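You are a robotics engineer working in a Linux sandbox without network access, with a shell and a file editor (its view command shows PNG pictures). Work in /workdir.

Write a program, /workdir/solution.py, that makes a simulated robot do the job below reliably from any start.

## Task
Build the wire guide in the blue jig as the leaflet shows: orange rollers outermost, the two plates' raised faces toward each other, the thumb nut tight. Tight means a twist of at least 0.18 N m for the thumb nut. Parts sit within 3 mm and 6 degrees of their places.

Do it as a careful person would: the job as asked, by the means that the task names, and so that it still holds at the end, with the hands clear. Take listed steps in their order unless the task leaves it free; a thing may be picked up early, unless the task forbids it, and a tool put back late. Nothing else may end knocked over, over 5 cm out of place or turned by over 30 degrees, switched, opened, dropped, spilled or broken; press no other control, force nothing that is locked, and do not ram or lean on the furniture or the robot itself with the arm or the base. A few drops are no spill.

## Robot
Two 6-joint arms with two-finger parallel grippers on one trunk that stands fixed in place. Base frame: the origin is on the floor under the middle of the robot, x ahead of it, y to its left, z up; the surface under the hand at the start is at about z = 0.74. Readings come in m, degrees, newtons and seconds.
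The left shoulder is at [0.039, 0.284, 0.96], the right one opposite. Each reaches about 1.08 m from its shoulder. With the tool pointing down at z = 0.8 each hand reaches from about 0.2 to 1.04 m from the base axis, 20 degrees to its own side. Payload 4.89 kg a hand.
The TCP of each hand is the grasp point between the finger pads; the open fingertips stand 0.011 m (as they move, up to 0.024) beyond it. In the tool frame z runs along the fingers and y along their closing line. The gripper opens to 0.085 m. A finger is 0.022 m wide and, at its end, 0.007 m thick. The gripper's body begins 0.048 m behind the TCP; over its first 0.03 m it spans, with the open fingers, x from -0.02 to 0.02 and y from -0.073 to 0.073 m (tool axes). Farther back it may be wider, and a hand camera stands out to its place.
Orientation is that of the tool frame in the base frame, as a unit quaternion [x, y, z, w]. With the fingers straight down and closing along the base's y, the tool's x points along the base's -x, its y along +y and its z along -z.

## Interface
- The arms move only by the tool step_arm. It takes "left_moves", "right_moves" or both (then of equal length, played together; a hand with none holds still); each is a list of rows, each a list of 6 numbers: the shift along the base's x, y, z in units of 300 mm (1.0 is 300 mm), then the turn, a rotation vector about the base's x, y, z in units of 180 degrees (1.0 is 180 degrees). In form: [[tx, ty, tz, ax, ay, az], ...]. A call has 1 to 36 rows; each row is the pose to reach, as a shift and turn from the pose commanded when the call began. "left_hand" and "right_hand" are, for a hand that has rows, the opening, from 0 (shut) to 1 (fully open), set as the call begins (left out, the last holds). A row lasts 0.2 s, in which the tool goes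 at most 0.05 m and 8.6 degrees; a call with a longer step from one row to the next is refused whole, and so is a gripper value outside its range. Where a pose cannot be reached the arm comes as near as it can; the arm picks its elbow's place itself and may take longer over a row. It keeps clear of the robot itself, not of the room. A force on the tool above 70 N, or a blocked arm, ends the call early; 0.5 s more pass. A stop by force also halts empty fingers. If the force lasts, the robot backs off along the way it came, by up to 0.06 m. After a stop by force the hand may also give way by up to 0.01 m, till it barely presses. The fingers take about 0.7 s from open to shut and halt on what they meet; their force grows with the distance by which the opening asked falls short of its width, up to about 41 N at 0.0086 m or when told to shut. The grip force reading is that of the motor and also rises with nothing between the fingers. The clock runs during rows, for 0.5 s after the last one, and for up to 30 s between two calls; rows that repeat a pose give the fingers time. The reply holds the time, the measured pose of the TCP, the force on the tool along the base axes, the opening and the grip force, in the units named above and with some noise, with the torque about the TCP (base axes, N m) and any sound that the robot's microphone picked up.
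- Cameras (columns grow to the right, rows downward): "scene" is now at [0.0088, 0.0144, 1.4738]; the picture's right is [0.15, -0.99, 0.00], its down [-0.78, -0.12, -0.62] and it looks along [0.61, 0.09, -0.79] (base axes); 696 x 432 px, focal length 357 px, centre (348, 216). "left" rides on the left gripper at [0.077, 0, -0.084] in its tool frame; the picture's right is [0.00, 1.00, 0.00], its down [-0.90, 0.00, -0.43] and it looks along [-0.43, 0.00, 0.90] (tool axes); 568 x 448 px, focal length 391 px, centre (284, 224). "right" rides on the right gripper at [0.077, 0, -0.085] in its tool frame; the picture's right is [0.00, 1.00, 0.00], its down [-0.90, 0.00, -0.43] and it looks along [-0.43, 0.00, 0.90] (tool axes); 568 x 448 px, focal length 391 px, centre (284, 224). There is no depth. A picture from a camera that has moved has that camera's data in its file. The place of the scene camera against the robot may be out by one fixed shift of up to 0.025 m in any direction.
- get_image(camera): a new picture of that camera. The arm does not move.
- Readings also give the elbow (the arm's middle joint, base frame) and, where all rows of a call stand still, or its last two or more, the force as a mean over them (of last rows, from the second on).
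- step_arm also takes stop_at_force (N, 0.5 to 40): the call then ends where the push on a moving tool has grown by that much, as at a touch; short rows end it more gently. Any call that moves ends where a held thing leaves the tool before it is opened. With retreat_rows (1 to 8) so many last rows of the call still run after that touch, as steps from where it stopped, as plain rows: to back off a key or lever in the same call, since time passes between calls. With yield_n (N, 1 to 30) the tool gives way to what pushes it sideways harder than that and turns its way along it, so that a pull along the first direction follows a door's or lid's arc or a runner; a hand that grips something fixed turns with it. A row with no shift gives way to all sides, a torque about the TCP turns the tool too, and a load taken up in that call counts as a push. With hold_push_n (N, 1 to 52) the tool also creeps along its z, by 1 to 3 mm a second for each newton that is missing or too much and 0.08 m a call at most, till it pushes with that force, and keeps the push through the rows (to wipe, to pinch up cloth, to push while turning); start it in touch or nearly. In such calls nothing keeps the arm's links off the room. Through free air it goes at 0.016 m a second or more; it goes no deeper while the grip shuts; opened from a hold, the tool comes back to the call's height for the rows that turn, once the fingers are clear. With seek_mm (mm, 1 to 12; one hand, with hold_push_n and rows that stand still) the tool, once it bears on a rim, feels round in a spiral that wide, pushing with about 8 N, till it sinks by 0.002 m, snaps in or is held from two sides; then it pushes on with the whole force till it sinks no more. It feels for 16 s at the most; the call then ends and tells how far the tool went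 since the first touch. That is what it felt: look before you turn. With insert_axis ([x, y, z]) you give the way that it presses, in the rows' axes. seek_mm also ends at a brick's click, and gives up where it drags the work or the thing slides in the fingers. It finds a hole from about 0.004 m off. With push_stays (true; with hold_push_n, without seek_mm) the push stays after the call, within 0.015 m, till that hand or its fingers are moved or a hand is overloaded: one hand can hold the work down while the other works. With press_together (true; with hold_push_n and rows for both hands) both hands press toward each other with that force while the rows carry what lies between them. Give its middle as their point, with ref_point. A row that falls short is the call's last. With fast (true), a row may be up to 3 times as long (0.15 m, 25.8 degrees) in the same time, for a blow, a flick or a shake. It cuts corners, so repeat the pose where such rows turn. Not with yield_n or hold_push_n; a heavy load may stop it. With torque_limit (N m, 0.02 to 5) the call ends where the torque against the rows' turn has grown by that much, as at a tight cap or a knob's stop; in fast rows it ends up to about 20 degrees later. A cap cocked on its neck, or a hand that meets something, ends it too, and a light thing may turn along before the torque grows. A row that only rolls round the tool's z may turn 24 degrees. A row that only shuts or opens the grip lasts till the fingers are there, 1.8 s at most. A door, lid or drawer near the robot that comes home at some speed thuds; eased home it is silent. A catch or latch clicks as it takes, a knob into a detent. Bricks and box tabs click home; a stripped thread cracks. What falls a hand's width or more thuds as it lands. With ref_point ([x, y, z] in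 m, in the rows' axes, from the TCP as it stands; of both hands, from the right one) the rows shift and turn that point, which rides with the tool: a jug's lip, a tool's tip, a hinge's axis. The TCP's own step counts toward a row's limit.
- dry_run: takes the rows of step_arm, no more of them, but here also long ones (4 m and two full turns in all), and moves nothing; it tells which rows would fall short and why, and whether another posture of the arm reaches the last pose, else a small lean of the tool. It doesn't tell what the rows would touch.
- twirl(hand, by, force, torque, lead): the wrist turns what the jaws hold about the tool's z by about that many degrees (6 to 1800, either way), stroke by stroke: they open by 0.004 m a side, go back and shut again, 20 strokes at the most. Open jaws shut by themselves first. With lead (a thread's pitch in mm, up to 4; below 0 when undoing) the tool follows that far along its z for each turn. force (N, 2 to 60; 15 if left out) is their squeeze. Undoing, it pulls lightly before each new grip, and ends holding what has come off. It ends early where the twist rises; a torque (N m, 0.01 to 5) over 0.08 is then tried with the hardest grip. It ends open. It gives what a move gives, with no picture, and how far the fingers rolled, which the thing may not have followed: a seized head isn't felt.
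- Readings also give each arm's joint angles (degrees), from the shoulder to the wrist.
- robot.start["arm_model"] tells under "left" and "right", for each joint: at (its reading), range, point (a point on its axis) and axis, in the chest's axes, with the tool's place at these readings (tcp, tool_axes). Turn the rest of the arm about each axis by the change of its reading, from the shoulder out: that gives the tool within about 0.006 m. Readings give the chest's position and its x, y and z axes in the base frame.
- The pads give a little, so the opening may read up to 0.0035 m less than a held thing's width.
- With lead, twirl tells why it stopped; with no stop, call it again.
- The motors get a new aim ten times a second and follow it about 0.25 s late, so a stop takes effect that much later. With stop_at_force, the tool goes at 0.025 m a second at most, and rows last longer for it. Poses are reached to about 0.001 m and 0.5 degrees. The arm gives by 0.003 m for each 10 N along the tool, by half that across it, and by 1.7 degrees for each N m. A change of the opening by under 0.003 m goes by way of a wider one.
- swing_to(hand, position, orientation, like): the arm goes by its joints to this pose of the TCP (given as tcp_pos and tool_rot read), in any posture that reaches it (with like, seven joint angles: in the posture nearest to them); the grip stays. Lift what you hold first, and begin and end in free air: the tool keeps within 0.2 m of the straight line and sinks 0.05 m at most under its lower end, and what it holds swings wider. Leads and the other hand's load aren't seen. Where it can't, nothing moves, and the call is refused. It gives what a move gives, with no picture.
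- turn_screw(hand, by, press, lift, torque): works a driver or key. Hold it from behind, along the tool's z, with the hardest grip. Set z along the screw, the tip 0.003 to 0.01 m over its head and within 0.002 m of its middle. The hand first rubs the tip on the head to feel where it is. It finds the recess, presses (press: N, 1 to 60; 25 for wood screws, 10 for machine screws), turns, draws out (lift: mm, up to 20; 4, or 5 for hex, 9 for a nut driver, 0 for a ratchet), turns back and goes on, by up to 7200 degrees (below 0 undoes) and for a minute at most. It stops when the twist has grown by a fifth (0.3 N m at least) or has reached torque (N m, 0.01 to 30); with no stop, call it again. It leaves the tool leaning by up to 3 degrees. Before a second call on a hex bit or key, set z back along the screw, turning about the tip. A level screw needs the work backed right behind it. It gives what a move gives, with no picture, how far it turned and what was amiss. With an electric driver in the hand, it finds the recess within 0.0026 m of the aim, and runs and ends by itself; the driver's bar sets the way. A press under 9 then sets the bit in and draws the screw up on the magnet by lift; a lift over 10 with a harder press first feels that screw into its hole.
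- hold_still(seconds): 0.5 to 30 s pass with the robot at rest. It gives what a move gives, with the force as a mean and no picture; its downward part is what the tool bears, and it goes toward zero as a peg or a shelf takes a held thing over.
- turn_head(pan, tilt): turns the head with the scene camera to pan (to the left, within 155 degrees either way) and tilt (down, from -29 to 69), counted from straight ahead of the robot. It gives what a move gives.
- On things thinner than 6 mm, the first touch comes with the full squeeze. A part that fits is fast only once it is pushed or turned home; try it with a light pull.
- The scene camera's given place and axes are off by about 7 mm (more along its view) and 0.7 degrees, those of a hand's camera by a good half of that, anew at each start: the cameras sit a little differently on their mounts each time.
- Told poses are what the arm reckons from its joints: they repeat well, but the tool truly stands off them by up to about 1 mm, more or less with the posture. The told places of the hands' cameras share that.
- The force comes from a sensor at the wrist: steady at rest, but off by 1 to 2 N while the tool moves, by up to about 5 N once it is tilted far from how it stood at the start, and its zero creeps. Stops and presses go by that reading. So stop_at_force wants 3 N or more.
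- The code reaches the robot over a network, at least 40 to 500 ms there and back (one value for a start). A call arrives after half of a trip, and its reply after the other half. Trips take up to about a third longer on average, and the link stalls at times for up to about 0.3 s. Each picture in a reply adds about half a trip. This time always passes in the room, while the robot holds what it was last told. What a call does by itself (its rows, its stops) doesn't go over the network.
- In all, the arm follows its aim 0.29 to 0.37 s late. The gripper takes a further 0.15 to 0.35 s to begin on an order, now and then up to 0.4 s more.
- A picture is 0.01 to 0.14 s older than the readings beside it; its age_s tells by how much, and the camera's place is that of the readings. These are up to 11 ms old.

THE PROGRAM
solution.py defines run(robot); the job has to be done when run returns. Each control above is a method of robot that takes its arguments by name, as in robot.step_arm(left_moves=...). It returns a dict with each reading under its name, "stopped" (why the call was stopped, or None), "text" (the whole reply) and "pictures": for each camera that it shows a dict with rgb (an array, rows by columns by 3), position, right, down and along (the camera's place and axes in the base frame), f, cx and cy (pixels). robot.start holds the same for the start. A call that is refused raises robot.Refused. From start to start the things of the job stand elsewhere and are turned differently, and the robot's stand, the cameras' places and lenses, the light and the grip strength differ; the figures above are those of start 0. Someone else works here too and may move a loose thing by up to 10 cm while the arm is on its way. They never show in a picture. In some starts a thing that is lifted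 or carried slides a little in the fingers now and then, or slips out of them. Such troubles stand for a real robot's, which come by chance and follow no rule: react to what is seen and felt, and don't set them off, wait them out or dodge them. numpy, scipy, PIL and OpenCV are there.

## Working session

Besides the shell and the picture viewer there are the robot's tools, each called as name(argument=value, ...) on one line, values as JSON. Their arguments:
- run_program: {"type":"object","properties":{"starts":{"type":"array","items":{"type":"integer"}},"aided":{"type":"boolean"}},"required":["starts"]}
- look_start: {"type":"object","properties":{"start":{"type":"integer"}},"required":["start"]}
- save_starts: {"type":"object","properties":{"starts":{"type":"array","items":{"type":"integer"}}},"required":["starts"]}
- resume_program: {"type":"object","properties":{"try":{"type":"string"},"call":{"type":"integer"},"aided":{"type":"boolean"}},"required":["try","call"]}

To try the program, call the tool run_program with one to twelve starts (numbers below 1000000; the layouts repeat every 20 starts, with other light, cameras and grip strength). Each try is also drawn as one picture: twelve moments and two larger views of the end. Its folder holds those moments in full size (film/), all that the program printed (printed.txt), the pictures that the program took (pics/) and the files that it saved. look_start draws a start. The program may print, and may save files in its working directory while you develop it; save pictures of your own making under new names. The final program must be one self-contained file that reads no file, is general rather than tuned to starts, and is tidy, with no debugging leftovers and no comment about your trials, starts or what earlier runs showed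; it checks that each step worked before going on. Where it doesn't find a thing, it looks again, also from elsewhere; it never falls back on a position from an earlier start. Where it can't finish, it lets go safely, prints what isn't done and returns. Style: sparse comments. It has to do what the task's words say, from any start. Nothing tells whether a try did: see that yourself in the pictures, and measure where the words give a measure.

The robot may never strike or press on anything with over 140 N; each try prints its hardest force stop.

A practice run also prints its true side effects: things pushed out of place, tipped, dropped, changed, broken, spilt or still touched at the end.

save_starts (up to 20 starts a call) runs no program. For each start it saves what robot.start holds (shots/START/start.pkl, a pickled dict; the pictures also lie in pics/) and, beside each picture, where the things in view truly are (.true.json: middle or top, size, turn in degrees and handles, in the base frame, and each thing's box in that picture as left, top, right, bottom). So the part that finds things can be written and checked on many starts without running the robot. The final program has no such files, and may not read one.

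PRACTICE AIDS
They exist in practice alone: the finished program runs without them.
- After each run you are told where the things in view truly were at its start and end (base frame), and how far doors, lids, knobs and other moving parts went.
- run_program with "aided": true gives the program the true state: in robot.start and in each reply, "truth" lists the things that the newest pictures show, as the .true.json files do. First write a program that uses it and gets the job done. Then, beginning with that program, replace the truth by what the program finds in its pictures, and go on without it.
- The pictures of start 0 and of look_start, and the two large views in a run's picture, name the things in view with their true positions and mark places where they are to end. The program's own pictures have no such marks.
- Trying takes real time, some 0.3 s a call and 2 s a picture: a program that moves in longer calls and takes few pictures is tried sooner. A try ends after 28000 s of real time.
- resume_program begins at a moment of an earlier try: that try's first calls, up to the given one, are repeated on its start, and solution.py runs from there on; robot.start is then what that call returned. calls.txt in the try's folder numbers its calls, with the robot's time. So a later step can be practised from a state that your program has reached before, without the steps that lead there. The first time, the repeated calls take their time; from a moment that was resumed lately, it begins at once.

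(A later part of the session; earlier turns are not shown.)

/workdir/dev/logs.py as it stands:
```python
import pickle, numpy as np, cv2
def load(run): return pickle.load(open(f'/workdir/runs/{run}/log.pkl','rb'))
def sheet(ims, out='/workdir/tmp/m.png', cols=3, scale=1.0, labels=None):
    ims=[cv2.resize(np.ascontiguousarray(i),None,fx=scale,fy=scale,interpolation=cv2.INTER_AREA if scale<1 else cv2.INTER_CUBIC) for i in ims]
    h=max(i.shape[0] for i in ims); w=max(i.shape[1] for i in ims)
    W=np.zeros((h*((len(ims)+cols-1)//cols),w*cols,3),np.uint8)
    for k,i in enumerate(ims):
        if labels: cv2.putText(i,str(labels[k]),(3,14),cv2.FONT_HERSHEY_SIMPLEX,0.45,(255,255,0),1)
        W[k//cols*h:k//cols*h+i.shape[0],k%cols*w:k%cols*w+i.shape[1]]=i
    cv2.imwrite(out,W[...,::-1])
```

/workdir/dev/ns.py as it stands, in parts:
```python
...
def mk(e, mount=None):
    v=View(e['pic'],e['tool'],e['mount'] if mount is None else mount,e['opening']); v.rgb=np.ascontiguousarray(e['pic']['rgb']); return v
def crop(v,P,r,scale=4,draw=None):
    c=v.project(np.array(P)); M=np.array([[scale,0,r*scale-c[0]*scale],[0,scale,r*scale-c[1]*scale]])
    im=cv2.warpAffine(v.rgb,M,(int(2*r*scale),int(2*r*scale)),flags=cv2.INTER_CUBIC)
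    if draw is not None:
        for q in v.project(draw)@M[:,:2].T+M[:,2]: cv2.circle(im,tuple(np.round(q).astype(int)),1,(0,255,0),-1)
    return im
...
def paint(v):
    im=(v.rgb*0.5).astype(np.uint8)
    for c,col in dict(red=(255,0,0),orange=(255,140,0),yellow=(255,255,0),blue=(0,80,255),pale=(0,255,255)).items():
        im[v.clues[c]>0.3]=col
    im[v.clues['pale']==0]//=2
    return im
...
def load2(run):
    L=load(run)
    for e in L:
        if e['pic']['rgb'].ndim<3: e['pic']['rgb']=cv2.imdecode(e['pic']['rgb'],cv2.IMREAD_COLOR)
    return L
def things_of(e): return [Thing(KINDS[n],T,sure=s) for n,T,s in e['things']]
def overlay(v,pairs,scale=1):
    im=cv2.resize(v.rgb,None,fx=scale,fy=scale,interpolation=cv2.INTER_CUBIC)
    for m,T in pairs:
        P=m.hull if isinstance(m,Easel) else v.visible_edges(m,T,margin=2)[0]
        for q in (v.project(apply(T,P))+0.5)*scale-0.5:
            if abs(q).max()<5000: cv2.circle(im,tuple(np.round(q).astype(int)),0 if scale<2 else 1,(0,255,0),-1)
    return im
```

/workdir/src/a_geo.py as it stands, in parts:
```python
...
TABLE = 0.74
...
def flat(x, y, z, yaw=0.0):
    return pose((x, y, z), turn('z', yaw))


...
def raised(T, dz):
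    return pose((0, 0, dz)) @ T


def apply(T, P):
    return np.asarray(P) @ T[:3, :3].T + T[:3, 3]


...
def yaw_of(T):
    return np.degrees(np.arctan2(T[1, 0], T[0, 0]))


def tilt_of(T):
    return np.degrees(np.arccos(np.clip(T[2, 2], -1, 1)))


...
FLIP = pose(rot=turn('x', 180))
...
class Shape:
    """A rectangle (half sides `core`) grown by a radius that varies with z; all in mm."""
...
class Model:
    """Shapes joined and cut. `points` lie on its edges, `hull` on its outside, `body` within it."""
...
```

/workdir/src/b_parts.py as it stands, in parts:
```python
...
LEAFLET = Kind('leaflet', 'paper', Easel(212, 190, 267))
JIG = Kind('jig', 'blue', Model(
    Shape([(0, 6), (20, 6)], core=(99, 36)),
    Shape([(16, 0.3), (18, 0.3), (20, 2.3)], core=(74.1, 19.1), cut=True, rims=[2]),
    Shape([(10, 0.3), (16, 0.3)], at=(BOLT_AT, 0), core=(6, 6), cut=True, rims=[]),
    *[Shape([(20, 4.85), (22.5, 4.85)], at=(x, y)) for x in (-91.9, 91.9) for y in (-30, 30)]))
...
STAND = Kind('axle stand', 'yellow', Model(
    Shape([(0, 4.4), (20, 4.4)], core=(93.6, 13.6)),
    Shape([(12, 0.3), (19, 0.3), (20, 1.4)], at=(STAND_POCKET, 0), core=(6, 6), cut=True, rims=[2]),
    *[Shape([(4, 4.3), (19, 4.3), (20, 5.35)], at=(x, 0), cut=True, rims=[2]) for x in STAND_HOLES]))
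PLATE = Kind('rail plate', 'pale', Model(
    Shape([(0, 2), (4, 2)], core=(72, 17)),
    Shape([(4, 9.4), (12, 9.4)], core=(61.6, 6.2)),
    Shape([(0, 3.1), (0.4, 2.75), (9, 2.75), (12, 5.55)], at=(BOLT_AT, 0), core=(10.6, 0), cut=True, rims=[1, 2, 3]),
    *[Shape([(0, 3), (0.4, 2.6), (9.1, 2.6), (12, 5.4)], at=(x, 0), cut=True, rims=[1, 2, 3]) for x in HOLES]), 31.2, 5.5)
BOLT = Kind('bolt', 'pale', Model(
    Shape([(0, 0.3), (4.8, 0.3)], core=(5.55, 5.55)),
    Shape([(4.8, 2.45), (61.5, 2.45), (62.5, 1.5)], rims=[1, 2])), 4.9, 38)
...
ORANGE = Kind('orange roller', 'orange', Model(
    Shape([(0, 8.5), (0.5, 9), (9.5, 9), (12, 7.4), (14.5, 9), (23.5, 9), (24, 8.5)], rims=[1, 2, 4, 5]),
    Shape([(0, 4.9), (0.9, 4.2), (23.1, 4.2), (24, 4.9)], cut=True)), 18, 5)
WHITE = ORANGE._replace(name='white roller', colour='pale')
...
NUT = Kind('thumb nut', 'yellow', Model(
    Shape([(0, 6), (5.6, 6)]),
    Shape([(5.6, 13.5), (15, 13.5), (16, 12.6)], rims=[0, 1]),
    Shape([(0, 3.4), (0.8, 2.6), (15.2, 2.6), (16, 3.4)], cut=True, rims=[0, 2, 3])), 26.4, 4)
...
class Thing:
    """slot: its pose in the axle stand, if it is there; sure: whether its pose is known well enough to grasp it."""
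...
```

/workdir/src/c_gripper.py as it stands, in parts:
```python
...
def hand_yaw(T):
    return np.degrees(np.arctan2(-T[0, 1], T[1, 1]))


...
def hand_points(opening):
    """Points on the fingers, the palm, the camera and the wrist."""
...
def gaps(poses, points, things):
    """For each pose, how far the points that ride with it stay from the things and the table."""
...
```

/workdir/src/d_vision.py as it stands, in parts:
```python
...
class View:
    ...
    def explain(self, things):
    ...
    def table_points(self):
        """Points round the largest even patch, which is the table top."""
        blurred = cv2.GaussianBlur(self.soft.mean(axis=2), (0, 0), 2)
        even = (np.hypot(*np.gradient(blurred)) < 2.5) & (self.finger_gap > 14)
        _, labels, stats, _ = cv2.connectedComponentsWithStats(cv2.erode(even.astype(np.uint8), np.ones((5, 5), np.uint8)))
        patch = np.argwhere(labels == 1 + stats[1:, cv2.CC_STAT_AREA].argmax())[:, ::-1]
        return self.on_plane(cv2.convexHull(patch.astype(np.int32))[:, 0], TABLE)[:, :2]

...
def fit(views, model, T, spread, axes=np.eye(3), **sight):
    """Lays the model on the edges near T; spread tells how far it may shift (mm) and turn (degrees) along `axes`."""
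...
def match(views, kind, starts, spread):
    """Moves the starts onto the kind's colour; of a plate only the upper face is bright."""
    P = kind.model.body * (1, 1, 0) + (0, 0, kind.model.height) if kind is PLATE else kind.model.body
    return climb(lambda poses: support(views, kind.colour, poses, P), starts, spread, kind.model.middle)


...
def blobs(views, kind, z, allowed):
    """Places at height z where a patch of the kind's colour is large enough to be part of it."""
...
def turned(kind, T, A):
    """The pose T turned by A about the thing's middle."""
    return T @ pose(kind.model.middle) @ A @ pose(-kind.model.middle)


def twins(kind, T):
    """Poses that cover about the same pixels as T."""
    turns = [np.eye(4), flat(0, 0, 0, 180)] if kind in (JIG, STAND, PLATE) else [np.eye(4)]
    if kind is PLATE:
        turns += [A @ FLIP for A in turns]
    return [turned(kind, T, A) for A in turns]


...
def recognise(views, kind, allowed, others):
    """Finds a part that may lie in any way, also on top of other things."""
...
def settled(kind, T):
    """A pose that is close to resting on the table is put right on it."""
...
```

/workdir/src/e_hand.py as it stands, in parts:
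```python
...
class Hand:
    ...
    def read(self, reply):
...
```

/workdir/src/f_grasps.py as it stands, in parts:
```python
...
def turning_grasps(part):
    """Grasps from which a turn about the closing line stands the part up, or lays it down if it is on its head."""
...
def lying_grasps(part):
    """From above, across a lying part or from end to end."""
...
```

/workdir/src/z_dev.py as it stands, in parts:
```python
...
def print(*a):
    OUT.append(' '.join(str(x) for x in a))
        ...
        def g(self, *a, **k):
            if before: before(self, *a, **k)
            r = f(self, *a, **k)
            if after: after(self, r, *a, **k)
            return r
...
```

View /workdir/tmp/m.png

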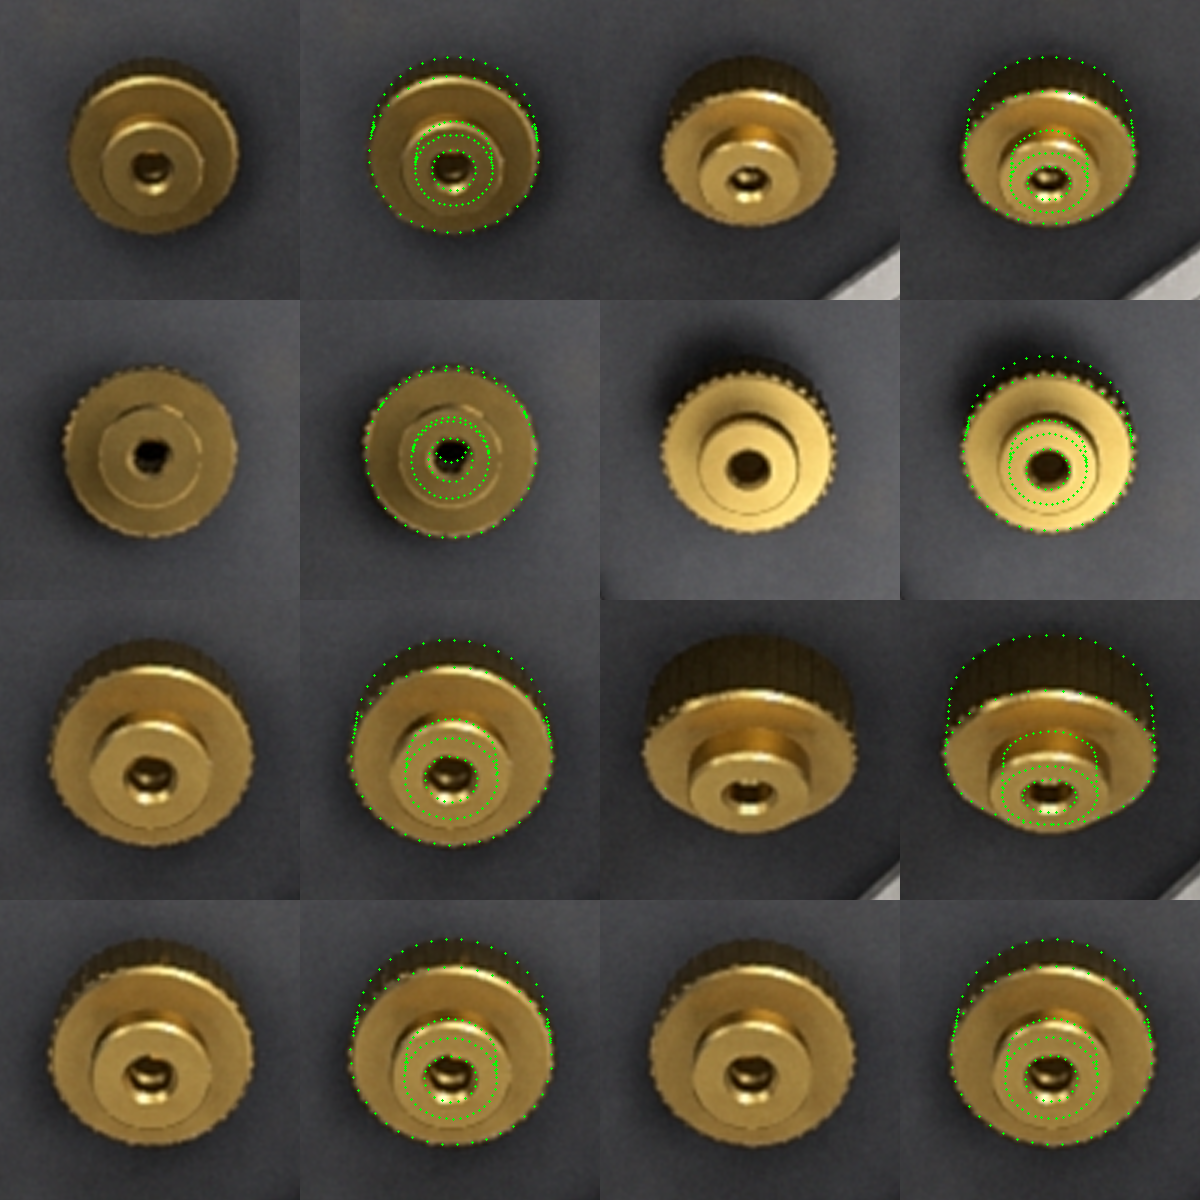

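```bash
cd /workdir; cat > dev/t8.py <<'E'
exec(open('/workdir/dev/ns.py').read())
L=load2('012_start3')
c=np.array([0.7222,0.2437,0.748]); up=flat(c[0],c[1],TABLE); dn=turned(NUT,up,FLIP)
vs=[mk(e) for e in L[79:83]+[L[78],L[83],L[88],L[93]]]
for R in (7.0,7.3,7.6,7.9):
  s=''
  for h in (5.2,5.6,6.0,6.4):
    m=Model(Shape([(0,R),(h,R)]),Shape([(h,13.5),(15,13.5),(16,12.6)],rims=[0,1]),Shape([(0,3.4),(0.8,2.6),(15.2,2.6),(16,3.4)],cut=True,rims=[0,2,3]))
    fs=[fit([v],m,dn,[2,2,0.2,0,0,0]) for v in vs]
    s+=f' h{h}: {np.mean([f.share for f in fs]):.2f}/{np.mean([f.merit for f in fs]):.0f}'
  print(R,s)
E
python3 dev/t8.py
cat > dev/t9.py <<'E'
exec(open('/workdir/dev/ns.py').read())
L=load2('012_start12')
print([(i,e['tag']) for i,e in enumerate(L) if i>=19][:60])
c=np.array([0.647,0.106,0.762]); ims=[]
for e in L[25:29]+L[33:37]:
    v=mk(e); v.explain([t for t in things_of(e)]); a=crop(v,c,130,1.5); v.rgb=paint(v); ims+=[a,crop(v,c,130,1.5)]
sheet(ims,cols=4)
E
python3 dev/t9.py
```

```text
7.0  h5.2: 0.70/36 h5.6: 0.72/38 h6.0: 0.71/36 h6.4: 0.68/33
7.3  h5.2: 0.78/45 h5.6: 0.79/48 h6.0: 0.78/46 h6.4: 0.76/41
7.6  h5.2: 0.80/46 h5.6: 0.81/46 h6.0: 0.77/44 h6.4: 0.73/39
7.9  h5.2: 0.78/43 h5.6: 0.75/40 h6.0: 0.73/36 h6.4: 0.69/33
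[(19, 'in_place'), (20, 'in_place'), (21, 'examine'), (22, 'examine'), (23, 'examine'), (24, 'examine'), (25, 'examine'), (26, 'examine'), (27, 'examine'), (28, 'examine'), (29, 'examine'), (30, 'examine'), (31, 'examine'), (32, 'examine'), (33, 'examine'), (34, 'examine'), (35, 'examine'), (36, 'examine'), (37, 'survey'), (38, 'survey'), (39, 'survey'), (40, 'survey'), (41, 'survey'), (42, 'survey'), (43, 'survey'), (44, 'survey'), (45, 'survey'), (46, 'survey'), (47, 'survey'), (48, 'survey'), (49, 'survey'), (50, 'survey'), (51, 'survey'), (52, 'survey'), (53, 'survey'), (54, 'survey'), (55, 'survey'), (56, 'survey'), (57, 'survey'), (58, 'survey'), (59, 'survey'), (60, 'survey'), (61, 'survey'), (62, 'survey'), (63, 'survey'), (64, 'survey'), (65, 'survey'), (66, 'survey'), (67, 'survey'), (68, 'survey'), (69, 'survey'), (70, 'survey'), (71, 'survey'), (72, 'survey'), (73, 'survey'), (74, 'survey'), (75, 'survey'), (76, 'survey'), (77, 'survey'), (78, 'survey')]
```

View /workdir/tmp/m.png

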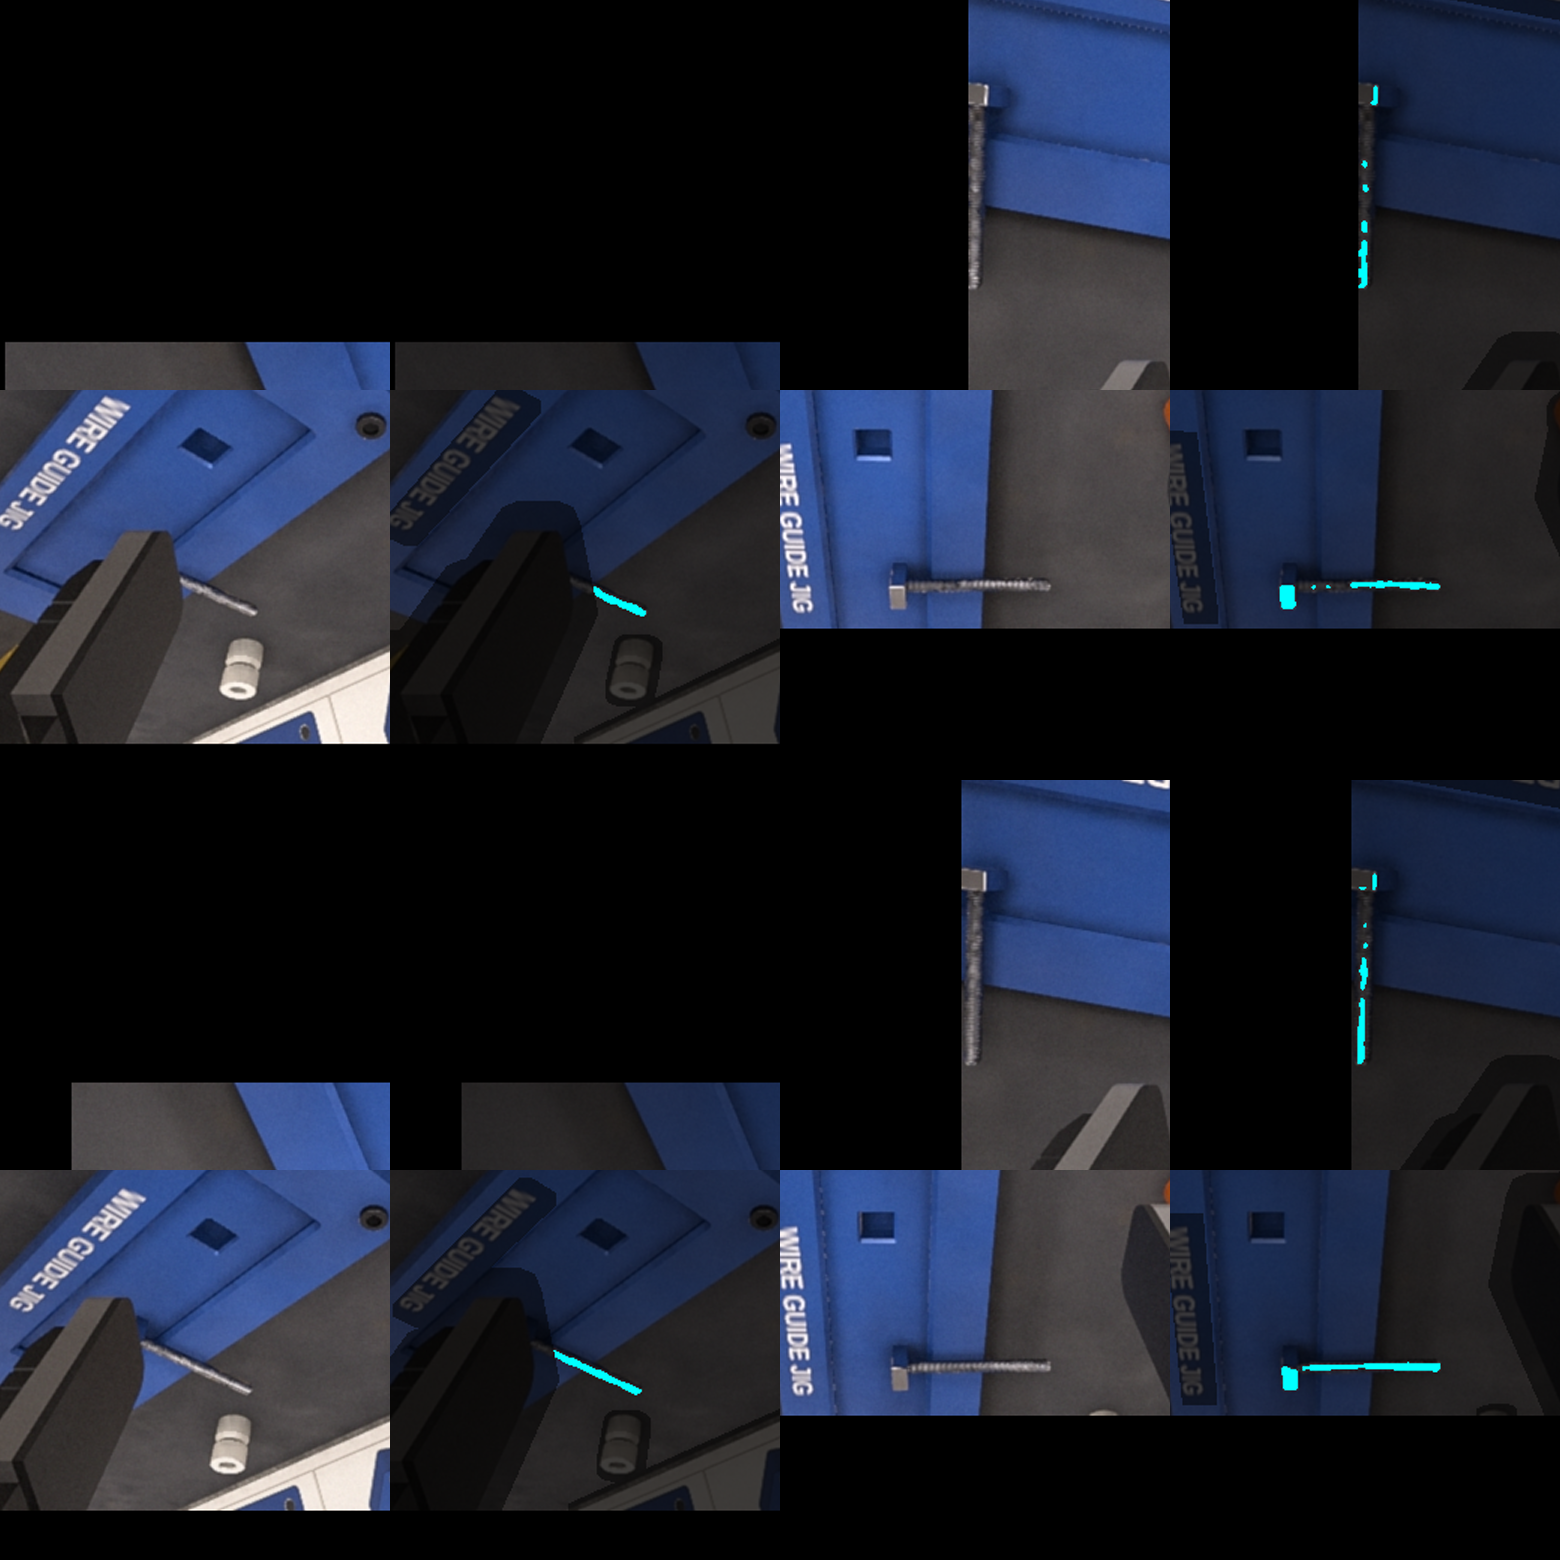

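```bash
cd /workdir; grep -l "left the tool" runs/*/printed.txt runs/*/out.txt 2>/dev/null; for f in $(grep -l "left the tool" runs/00*/printed.txt); do echo == $f; grep -B4 -A3 -m2 "left the tool" $f | cut -c1-220; done; grep -h SLID runs/01*/out.txt | cut -c1-150
```

```text
runs/009_start15/printed.txt
runs/009_start6/printed.txt
runs/011_start17/out.txt
== runs/009_start15/printed.txt
197.7 roller2 down: pos [740.3  -1.7 769.3] yaw -55.3 F [0.4, -0.2, 0.3] op 31.5 stop None []
199.7 roller2 grip: pos [740.3  -1.7 769.4] yaw -55.3 F [0.4, 0.4, 0.4] op 18.0 stop None []
201.2 roller2 lifted: pos [739.9  -1.7 799. ] yaw -55.3 F [0.3, 0.1, -0.6] op 18.0 stop None []
   in hand [-0.3 -0.2 -0. ] tilt 0 
204.0 roller2 above: pos [710.6  94.8 852.6] yaw -89.2 F [0.4, 0.1, -0.2] op 0.0 stop stopped in row 9 (left hand): the held thing left the tool; the commanded pose is now the measured one []
   in hand [-174.3   51.    87.5] tilt 90 SLID
LOST roller2
204.0 lost: pos [710.6  94.8 852.6] yaw -89.2 F [0.4, 0.1, -0.2] op 0.0 stop stopped in row 9 (left hand): the held thing left the tool; the commanded pose is now the measured one []
   MOVED white roller [ 0.741 -0.002  0.74 ] -> [0.765, -0.079, 0.749] 90 -65.0
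   grasp white roller -45 0 0.014 gap 20.0
   found [-0.37 -0.74  0.3 ] 0.0 0.826530612244898
== runs/009_start6/printed.txt
183.8 roller2 down: pos [780.6 194.2 769.3] yaw -44.8 F [-0.1, 0.0, 0.7] op 31.7 stop None []
185.6 roller2 grip: pos [780.7 194.2 769.1] yaw -44.8 F [-0.2, 0.2, 0.4] op 18.0 stop None []
187.1 roller2 lifted: pos [780.2 194.3 799. ] yaw -44.8 F [0.1, -0.4, -0.1] op 18.0 stop None []
   in hand [-0.1 -1.   0.6] tilt 0 
190.0 roller2 above: pos [660.3 145.9 845.9] yaw -89.4 F [0.5, 0.1, 0.8] op 0.0 stop stopped in row 10 (left hand): the held thing left the tool; the commanded pose is now the measured one ['heard: thud']
   in hand [24.9 68.  77.5] tilt 0 SLID
LOST roller2
190.0 lost: pos [660.3 145.9 845.9] yaw -89.4 F [0.5, 0.1, 0.8] op 0.0 stop stopped in row 10 (left hand): the held thing left the tool; the commanded pose is now the measured one ['heard: thud']
   MOVED white roller [0.78  0.195 0.741] -> [0.728, 0.172, 0.752] 0 -174.0
   grasp white roller -15 0 0.014 gap 8.5
   found [0.34 0.53 0.66] 0.0 0.8900523560209425
  hold #17 SLID [-0.8  0.  -0.3] rail plate [0.611 0.23  0.815] tilt 6/6 err [-0.3  3.3  0.6]
  hold #117 SLID [-0.1  0.   2.8] rail plate [0.76  0.08  0.828] tilt 179/180 err [-0.3 -0.4 -1. ]
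  hold #95 SLID [0.  0.  2.5] thumb nut [0.61  0.27  0.831] tilt 0/180 err [-0.1  2.1 -3.1]
  hold #13 SLID [ 0.1 -0.1 18.1] bolt [0.661 0.221 0.781] tilt 0/0 err [0.6 0.5 0.5]
```

```bash
cd /workdir; cat > dev/t9.py <<'E'
exec(open('/workdir/dev/ns.py').read())
L=load2('012_start12')
c=np.array([0.647,0.106,0.762]); ims=[]; vs=[]
for e in L[21:25]:
    v=mk(e); v.explain([t for t in things_of(e)]); vs.append(v)
place=np.array([0.604,0.106,0.755])
f=recognise(vs,BOLT,lambda p:np.linalg.norm(p-place)<0.14,[t for t in things_of(e) if t.kind is JIG])
print(f.share,f.merit,apply(f.T,BOLT.model.middle),tilt_of(f.T))
for v in vs:
    ims.append(overlay(v,[(BOLT.model,f.T)]))
for v in vs: ims.append(paint(v))
sheet(ims,cols=4,scale=0.75)
es=L[37:52]; e=es[0]
vs=[mk(e) for e in es]
for v in vs: v.explain([t for t in things_of(e) if t.kind in (JIG,LEAFLET)])
table=cv2.convexHull(np.vstack([v.table_points() for v in vs[:6]]).astype(np.float32))[:,0]
ok=lambda p:cv2.pointPolygonTest(table,(float(p[0]),float(p[1])),True)>0.015
places=blobs(vs,STAND,TABLE+0.01,ok); print(np.round(places,3))
starts = [flat(x, y, TABLE, yaw) for x, y, _ in places for yaw in range(0, 180, 12)]
poses, scores = match(vs, STAND, starts, [15, 15, 0, 0, 0, 8]); print(poses[0][:3,3],yaw_of(poses[0]),scores[0])
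print([fit(vs,STAND.model,T,[3,3,0,0,0,2])[1:] for T in twins(STAND,poses[0])])
print([fit(vs[:6],STAND.model,T,[3,3,0,0,0,2])[1:] for T in twins(STAND,poses[0])])
E
python3 dev/t9.py
```

```text
0.3383084577114428 13.86688915499969 [0.63837191 0.23514939 0.76272983] 87.8352886651116
[[ 0.644 -0.03   0.75 ]
 [ 0.645 -0.103  0.75 ]
 [ 0.644 -0.086  0.75 ]
 [ 0.809 -0.236  0.75 ]
 [ 0.642 -0.08   0.75 ]
 [ 0.806 -0.234  0.75 ]
 [ 0.634 -0.148  0.75 ]
 [ 0.646 -0.153  0.75 ]
 [ 0.81  -0.237  0.75 ]
 [ 0.645 -0.105  0.75 ]
 [ 0.807 -0.235  0.75 ]
 [ 0.639 -0.078  0.75 ]
 [ 0.645  0.005  0.75 ]]
[ 0.64364783 -0.09263241  0.74      ] 87.10805255939324 5.511646
[(np.float64(0.40898155573376105), np.float64(66.33698933050457)), (np.float64(0.4372), np.float64(109.24971237716875))]
[(np.float64(0.5187362233651727), np.float64(143.27360030880237)), (np.float64(0.545054945054945), np.float64(163.52481991053253))]
```

View /workdir/tmp/m.png

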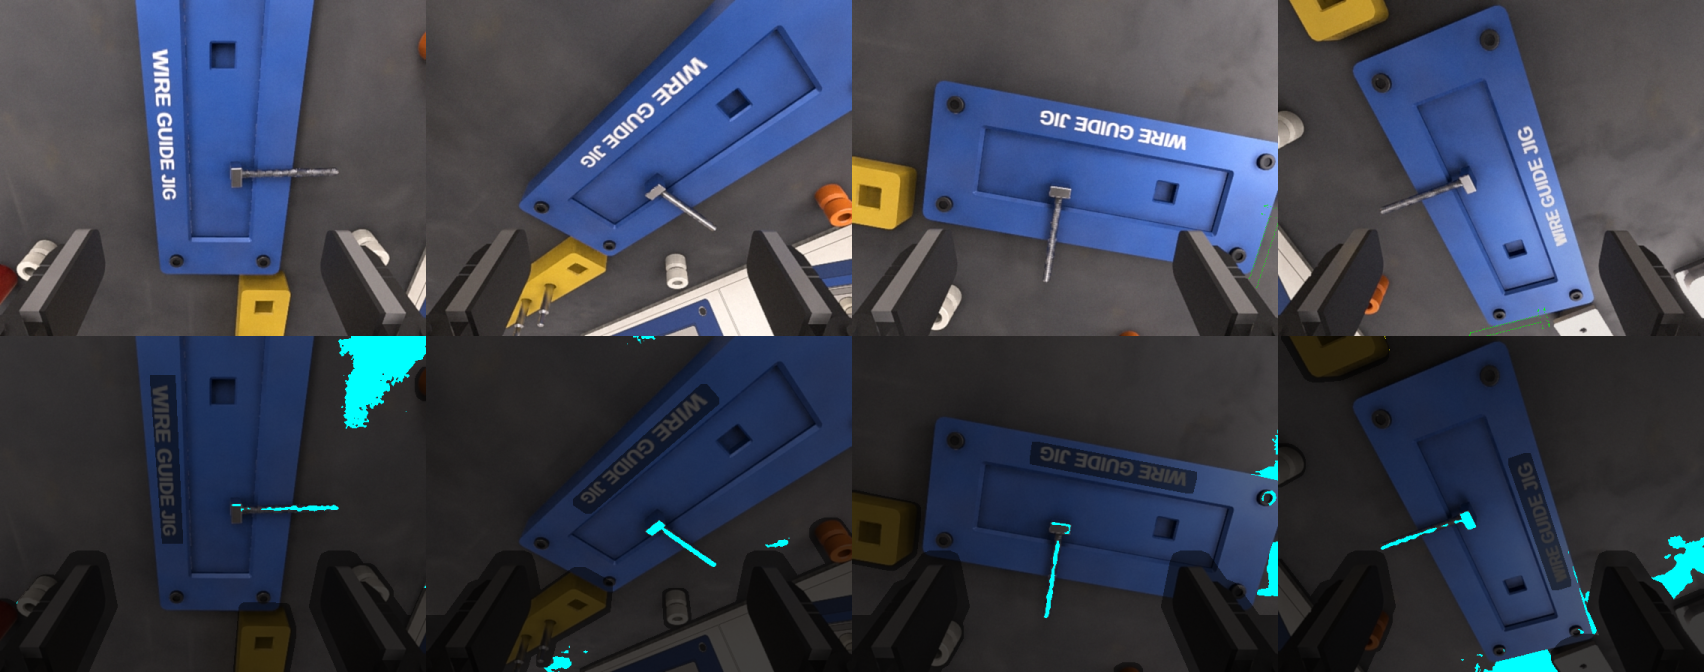

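```bash
cd /workdir; sed -i 's/Shape(\[(0, 6), (5.6, 6)\])/Shape([(0, 7.45), (5.6, 7.45)])/' src/b_parts.py; cat > dev/t10.py <<'E'
exec(open('/workdir/dev/ns.py').read())
ims=[]
for run,kind in (('012_start8',ORANGE),('012_start11',WHITE)):
    L=load2(run); es=L[-4:]; th=things_of(es[-1]); vs=[mk(e) for e in es]
    for v in vs: v.explain(th)
    c=np.array([0.744,0.056,0.749] if kind is ORANGE else [0.616,-0.132,0.749])
    f=recognise(vs,kind,lambda p:np.linalg.norm(p-c)<0.05,[]); part=Thing(kind,settled(kind,f.T)); print(part.centre,part.T[:3,2])
    for name,gs in (('turn',turning_grasps(part)),('lying',lying_grasps(part))):
        print(name,[(round(hand_yaw(g.T)),round(g.width*1000),gaps([g.T,raised(g.T,0.005)],hand_points(round(g.width+0.005,3)),th).round(4)*1000) for g in gs][::3][:30])
    ims+=[crop(v,c,110,1.8) for v in vs]
L=load2('012_start13')
for e in L[15:19]:
    v=mk(e); T=e['tool']@e['held'][1]; ims.append(cv2.resize(overlay(v,[(PLATE.model,T)],2),(396,312),interpolation=cv2.INTER_AREA))
sheet(ims,cols=4)
E
python3 dev/t10.py | cut -c1-1500
```

```text
[0.74372534 0.05587833 0.74899254] [-5.24147085e-01  8.51627755e-01  4.06444132e-11]
turn [(-58, 18, array([-6.3, -6.3])), (-58, 18, array([-4.8, -2.4])), (122, 18, array([-8.6, -7.9]))]
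lying [(122, 18, array([-7.8, -7.5])), (122, 18, array([-8.4, -8. ])), (122, 18, array([-8.9, -8.3])), (122, 18, array([-9.9, -9.1])), (122, 18, array([-9. , -9.4])), (122, 18, array([-8.8, -9.3])), (122, 18, array([-5.8, -3.2])), (122, 18, array([-7.1, -4.2])), (122, 18, array([-7.2, -4.7])), (-58, 18, array([-7.8, -7.5])), (-58, 18, array([-6.9, -7.3])), (-58, 18, array([-6.8, -5.4])), (-58, 18, array([-9.9, -9.1])), (-58, 18, array([-8.7, -9.2])), (-58, 18, array([-9.6, -7.1])), (-58, 18, array([-5.8, -3.2])), (-58, 18, array([-3.8, -3. ])), (-58, 18, array([-2.6, -2.6])), (-148, 24, array([-6.5, -6.5])), (-148, 24, array([-7.2, -6.9])), (-148, 24, array([-7.6, -6.8])), (32, 24, array([-6.5, -6.5])), (32, 24, array([-6.1, -6.1])), (32, 24, array([-5.4, -4. ]))]
[ 0.61616448 -0.13223607  0.74899957] [ 6.32866638e-01 -7.74260820e-01 -1.02593205e-06]
turn [(129, 18, array([-7.3, -6.8])), (129, 18, array([-6.2, -5.6])), (-51, 18, array([-4.3, -2.3]))]
lying [(-51, 18, array([-7.5, -5.2])), (-51, 18, array([-5., -5.])), (-51, 18, array([-4.7, -4.2])), (-51, 18, array([-4.8, -2.8])), (-51, 18, array([-3.5, -1.5])), (-51, 18, array([-1.2, -1.1])), (-51, 18, array([-7.8, -7. ])), (-51, 18, array([-7. , -6.9])), (-51, 18, array([-7., -6.])), (129, 18, array([-7.5, -5.2])), (129, 18, array([-6.8, -5.7])), (129, 18, array([-7., -6.])), (129, 18, array([-4.8, -2.8])), (129, 18, array([-5.9, -2.5])), (129, 18, array([-6.7, -3.3])), (129, 18, array([-7.8, -7. ])), (129, 18, array([-7.5, -7.2])), (129, 18, array([-8. , -7.3])), (39, 24, array([-2.9, -2.9])), (39, 24, array([-2.5, -2.5])), (39, 24, array([-1.7, -1.7])), (-141, 24, array([-2.9, -2.9])), (-141, 24, array([-5.2, -4.6])), (-141, 24, array([-6.6, -5.5]))]
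```

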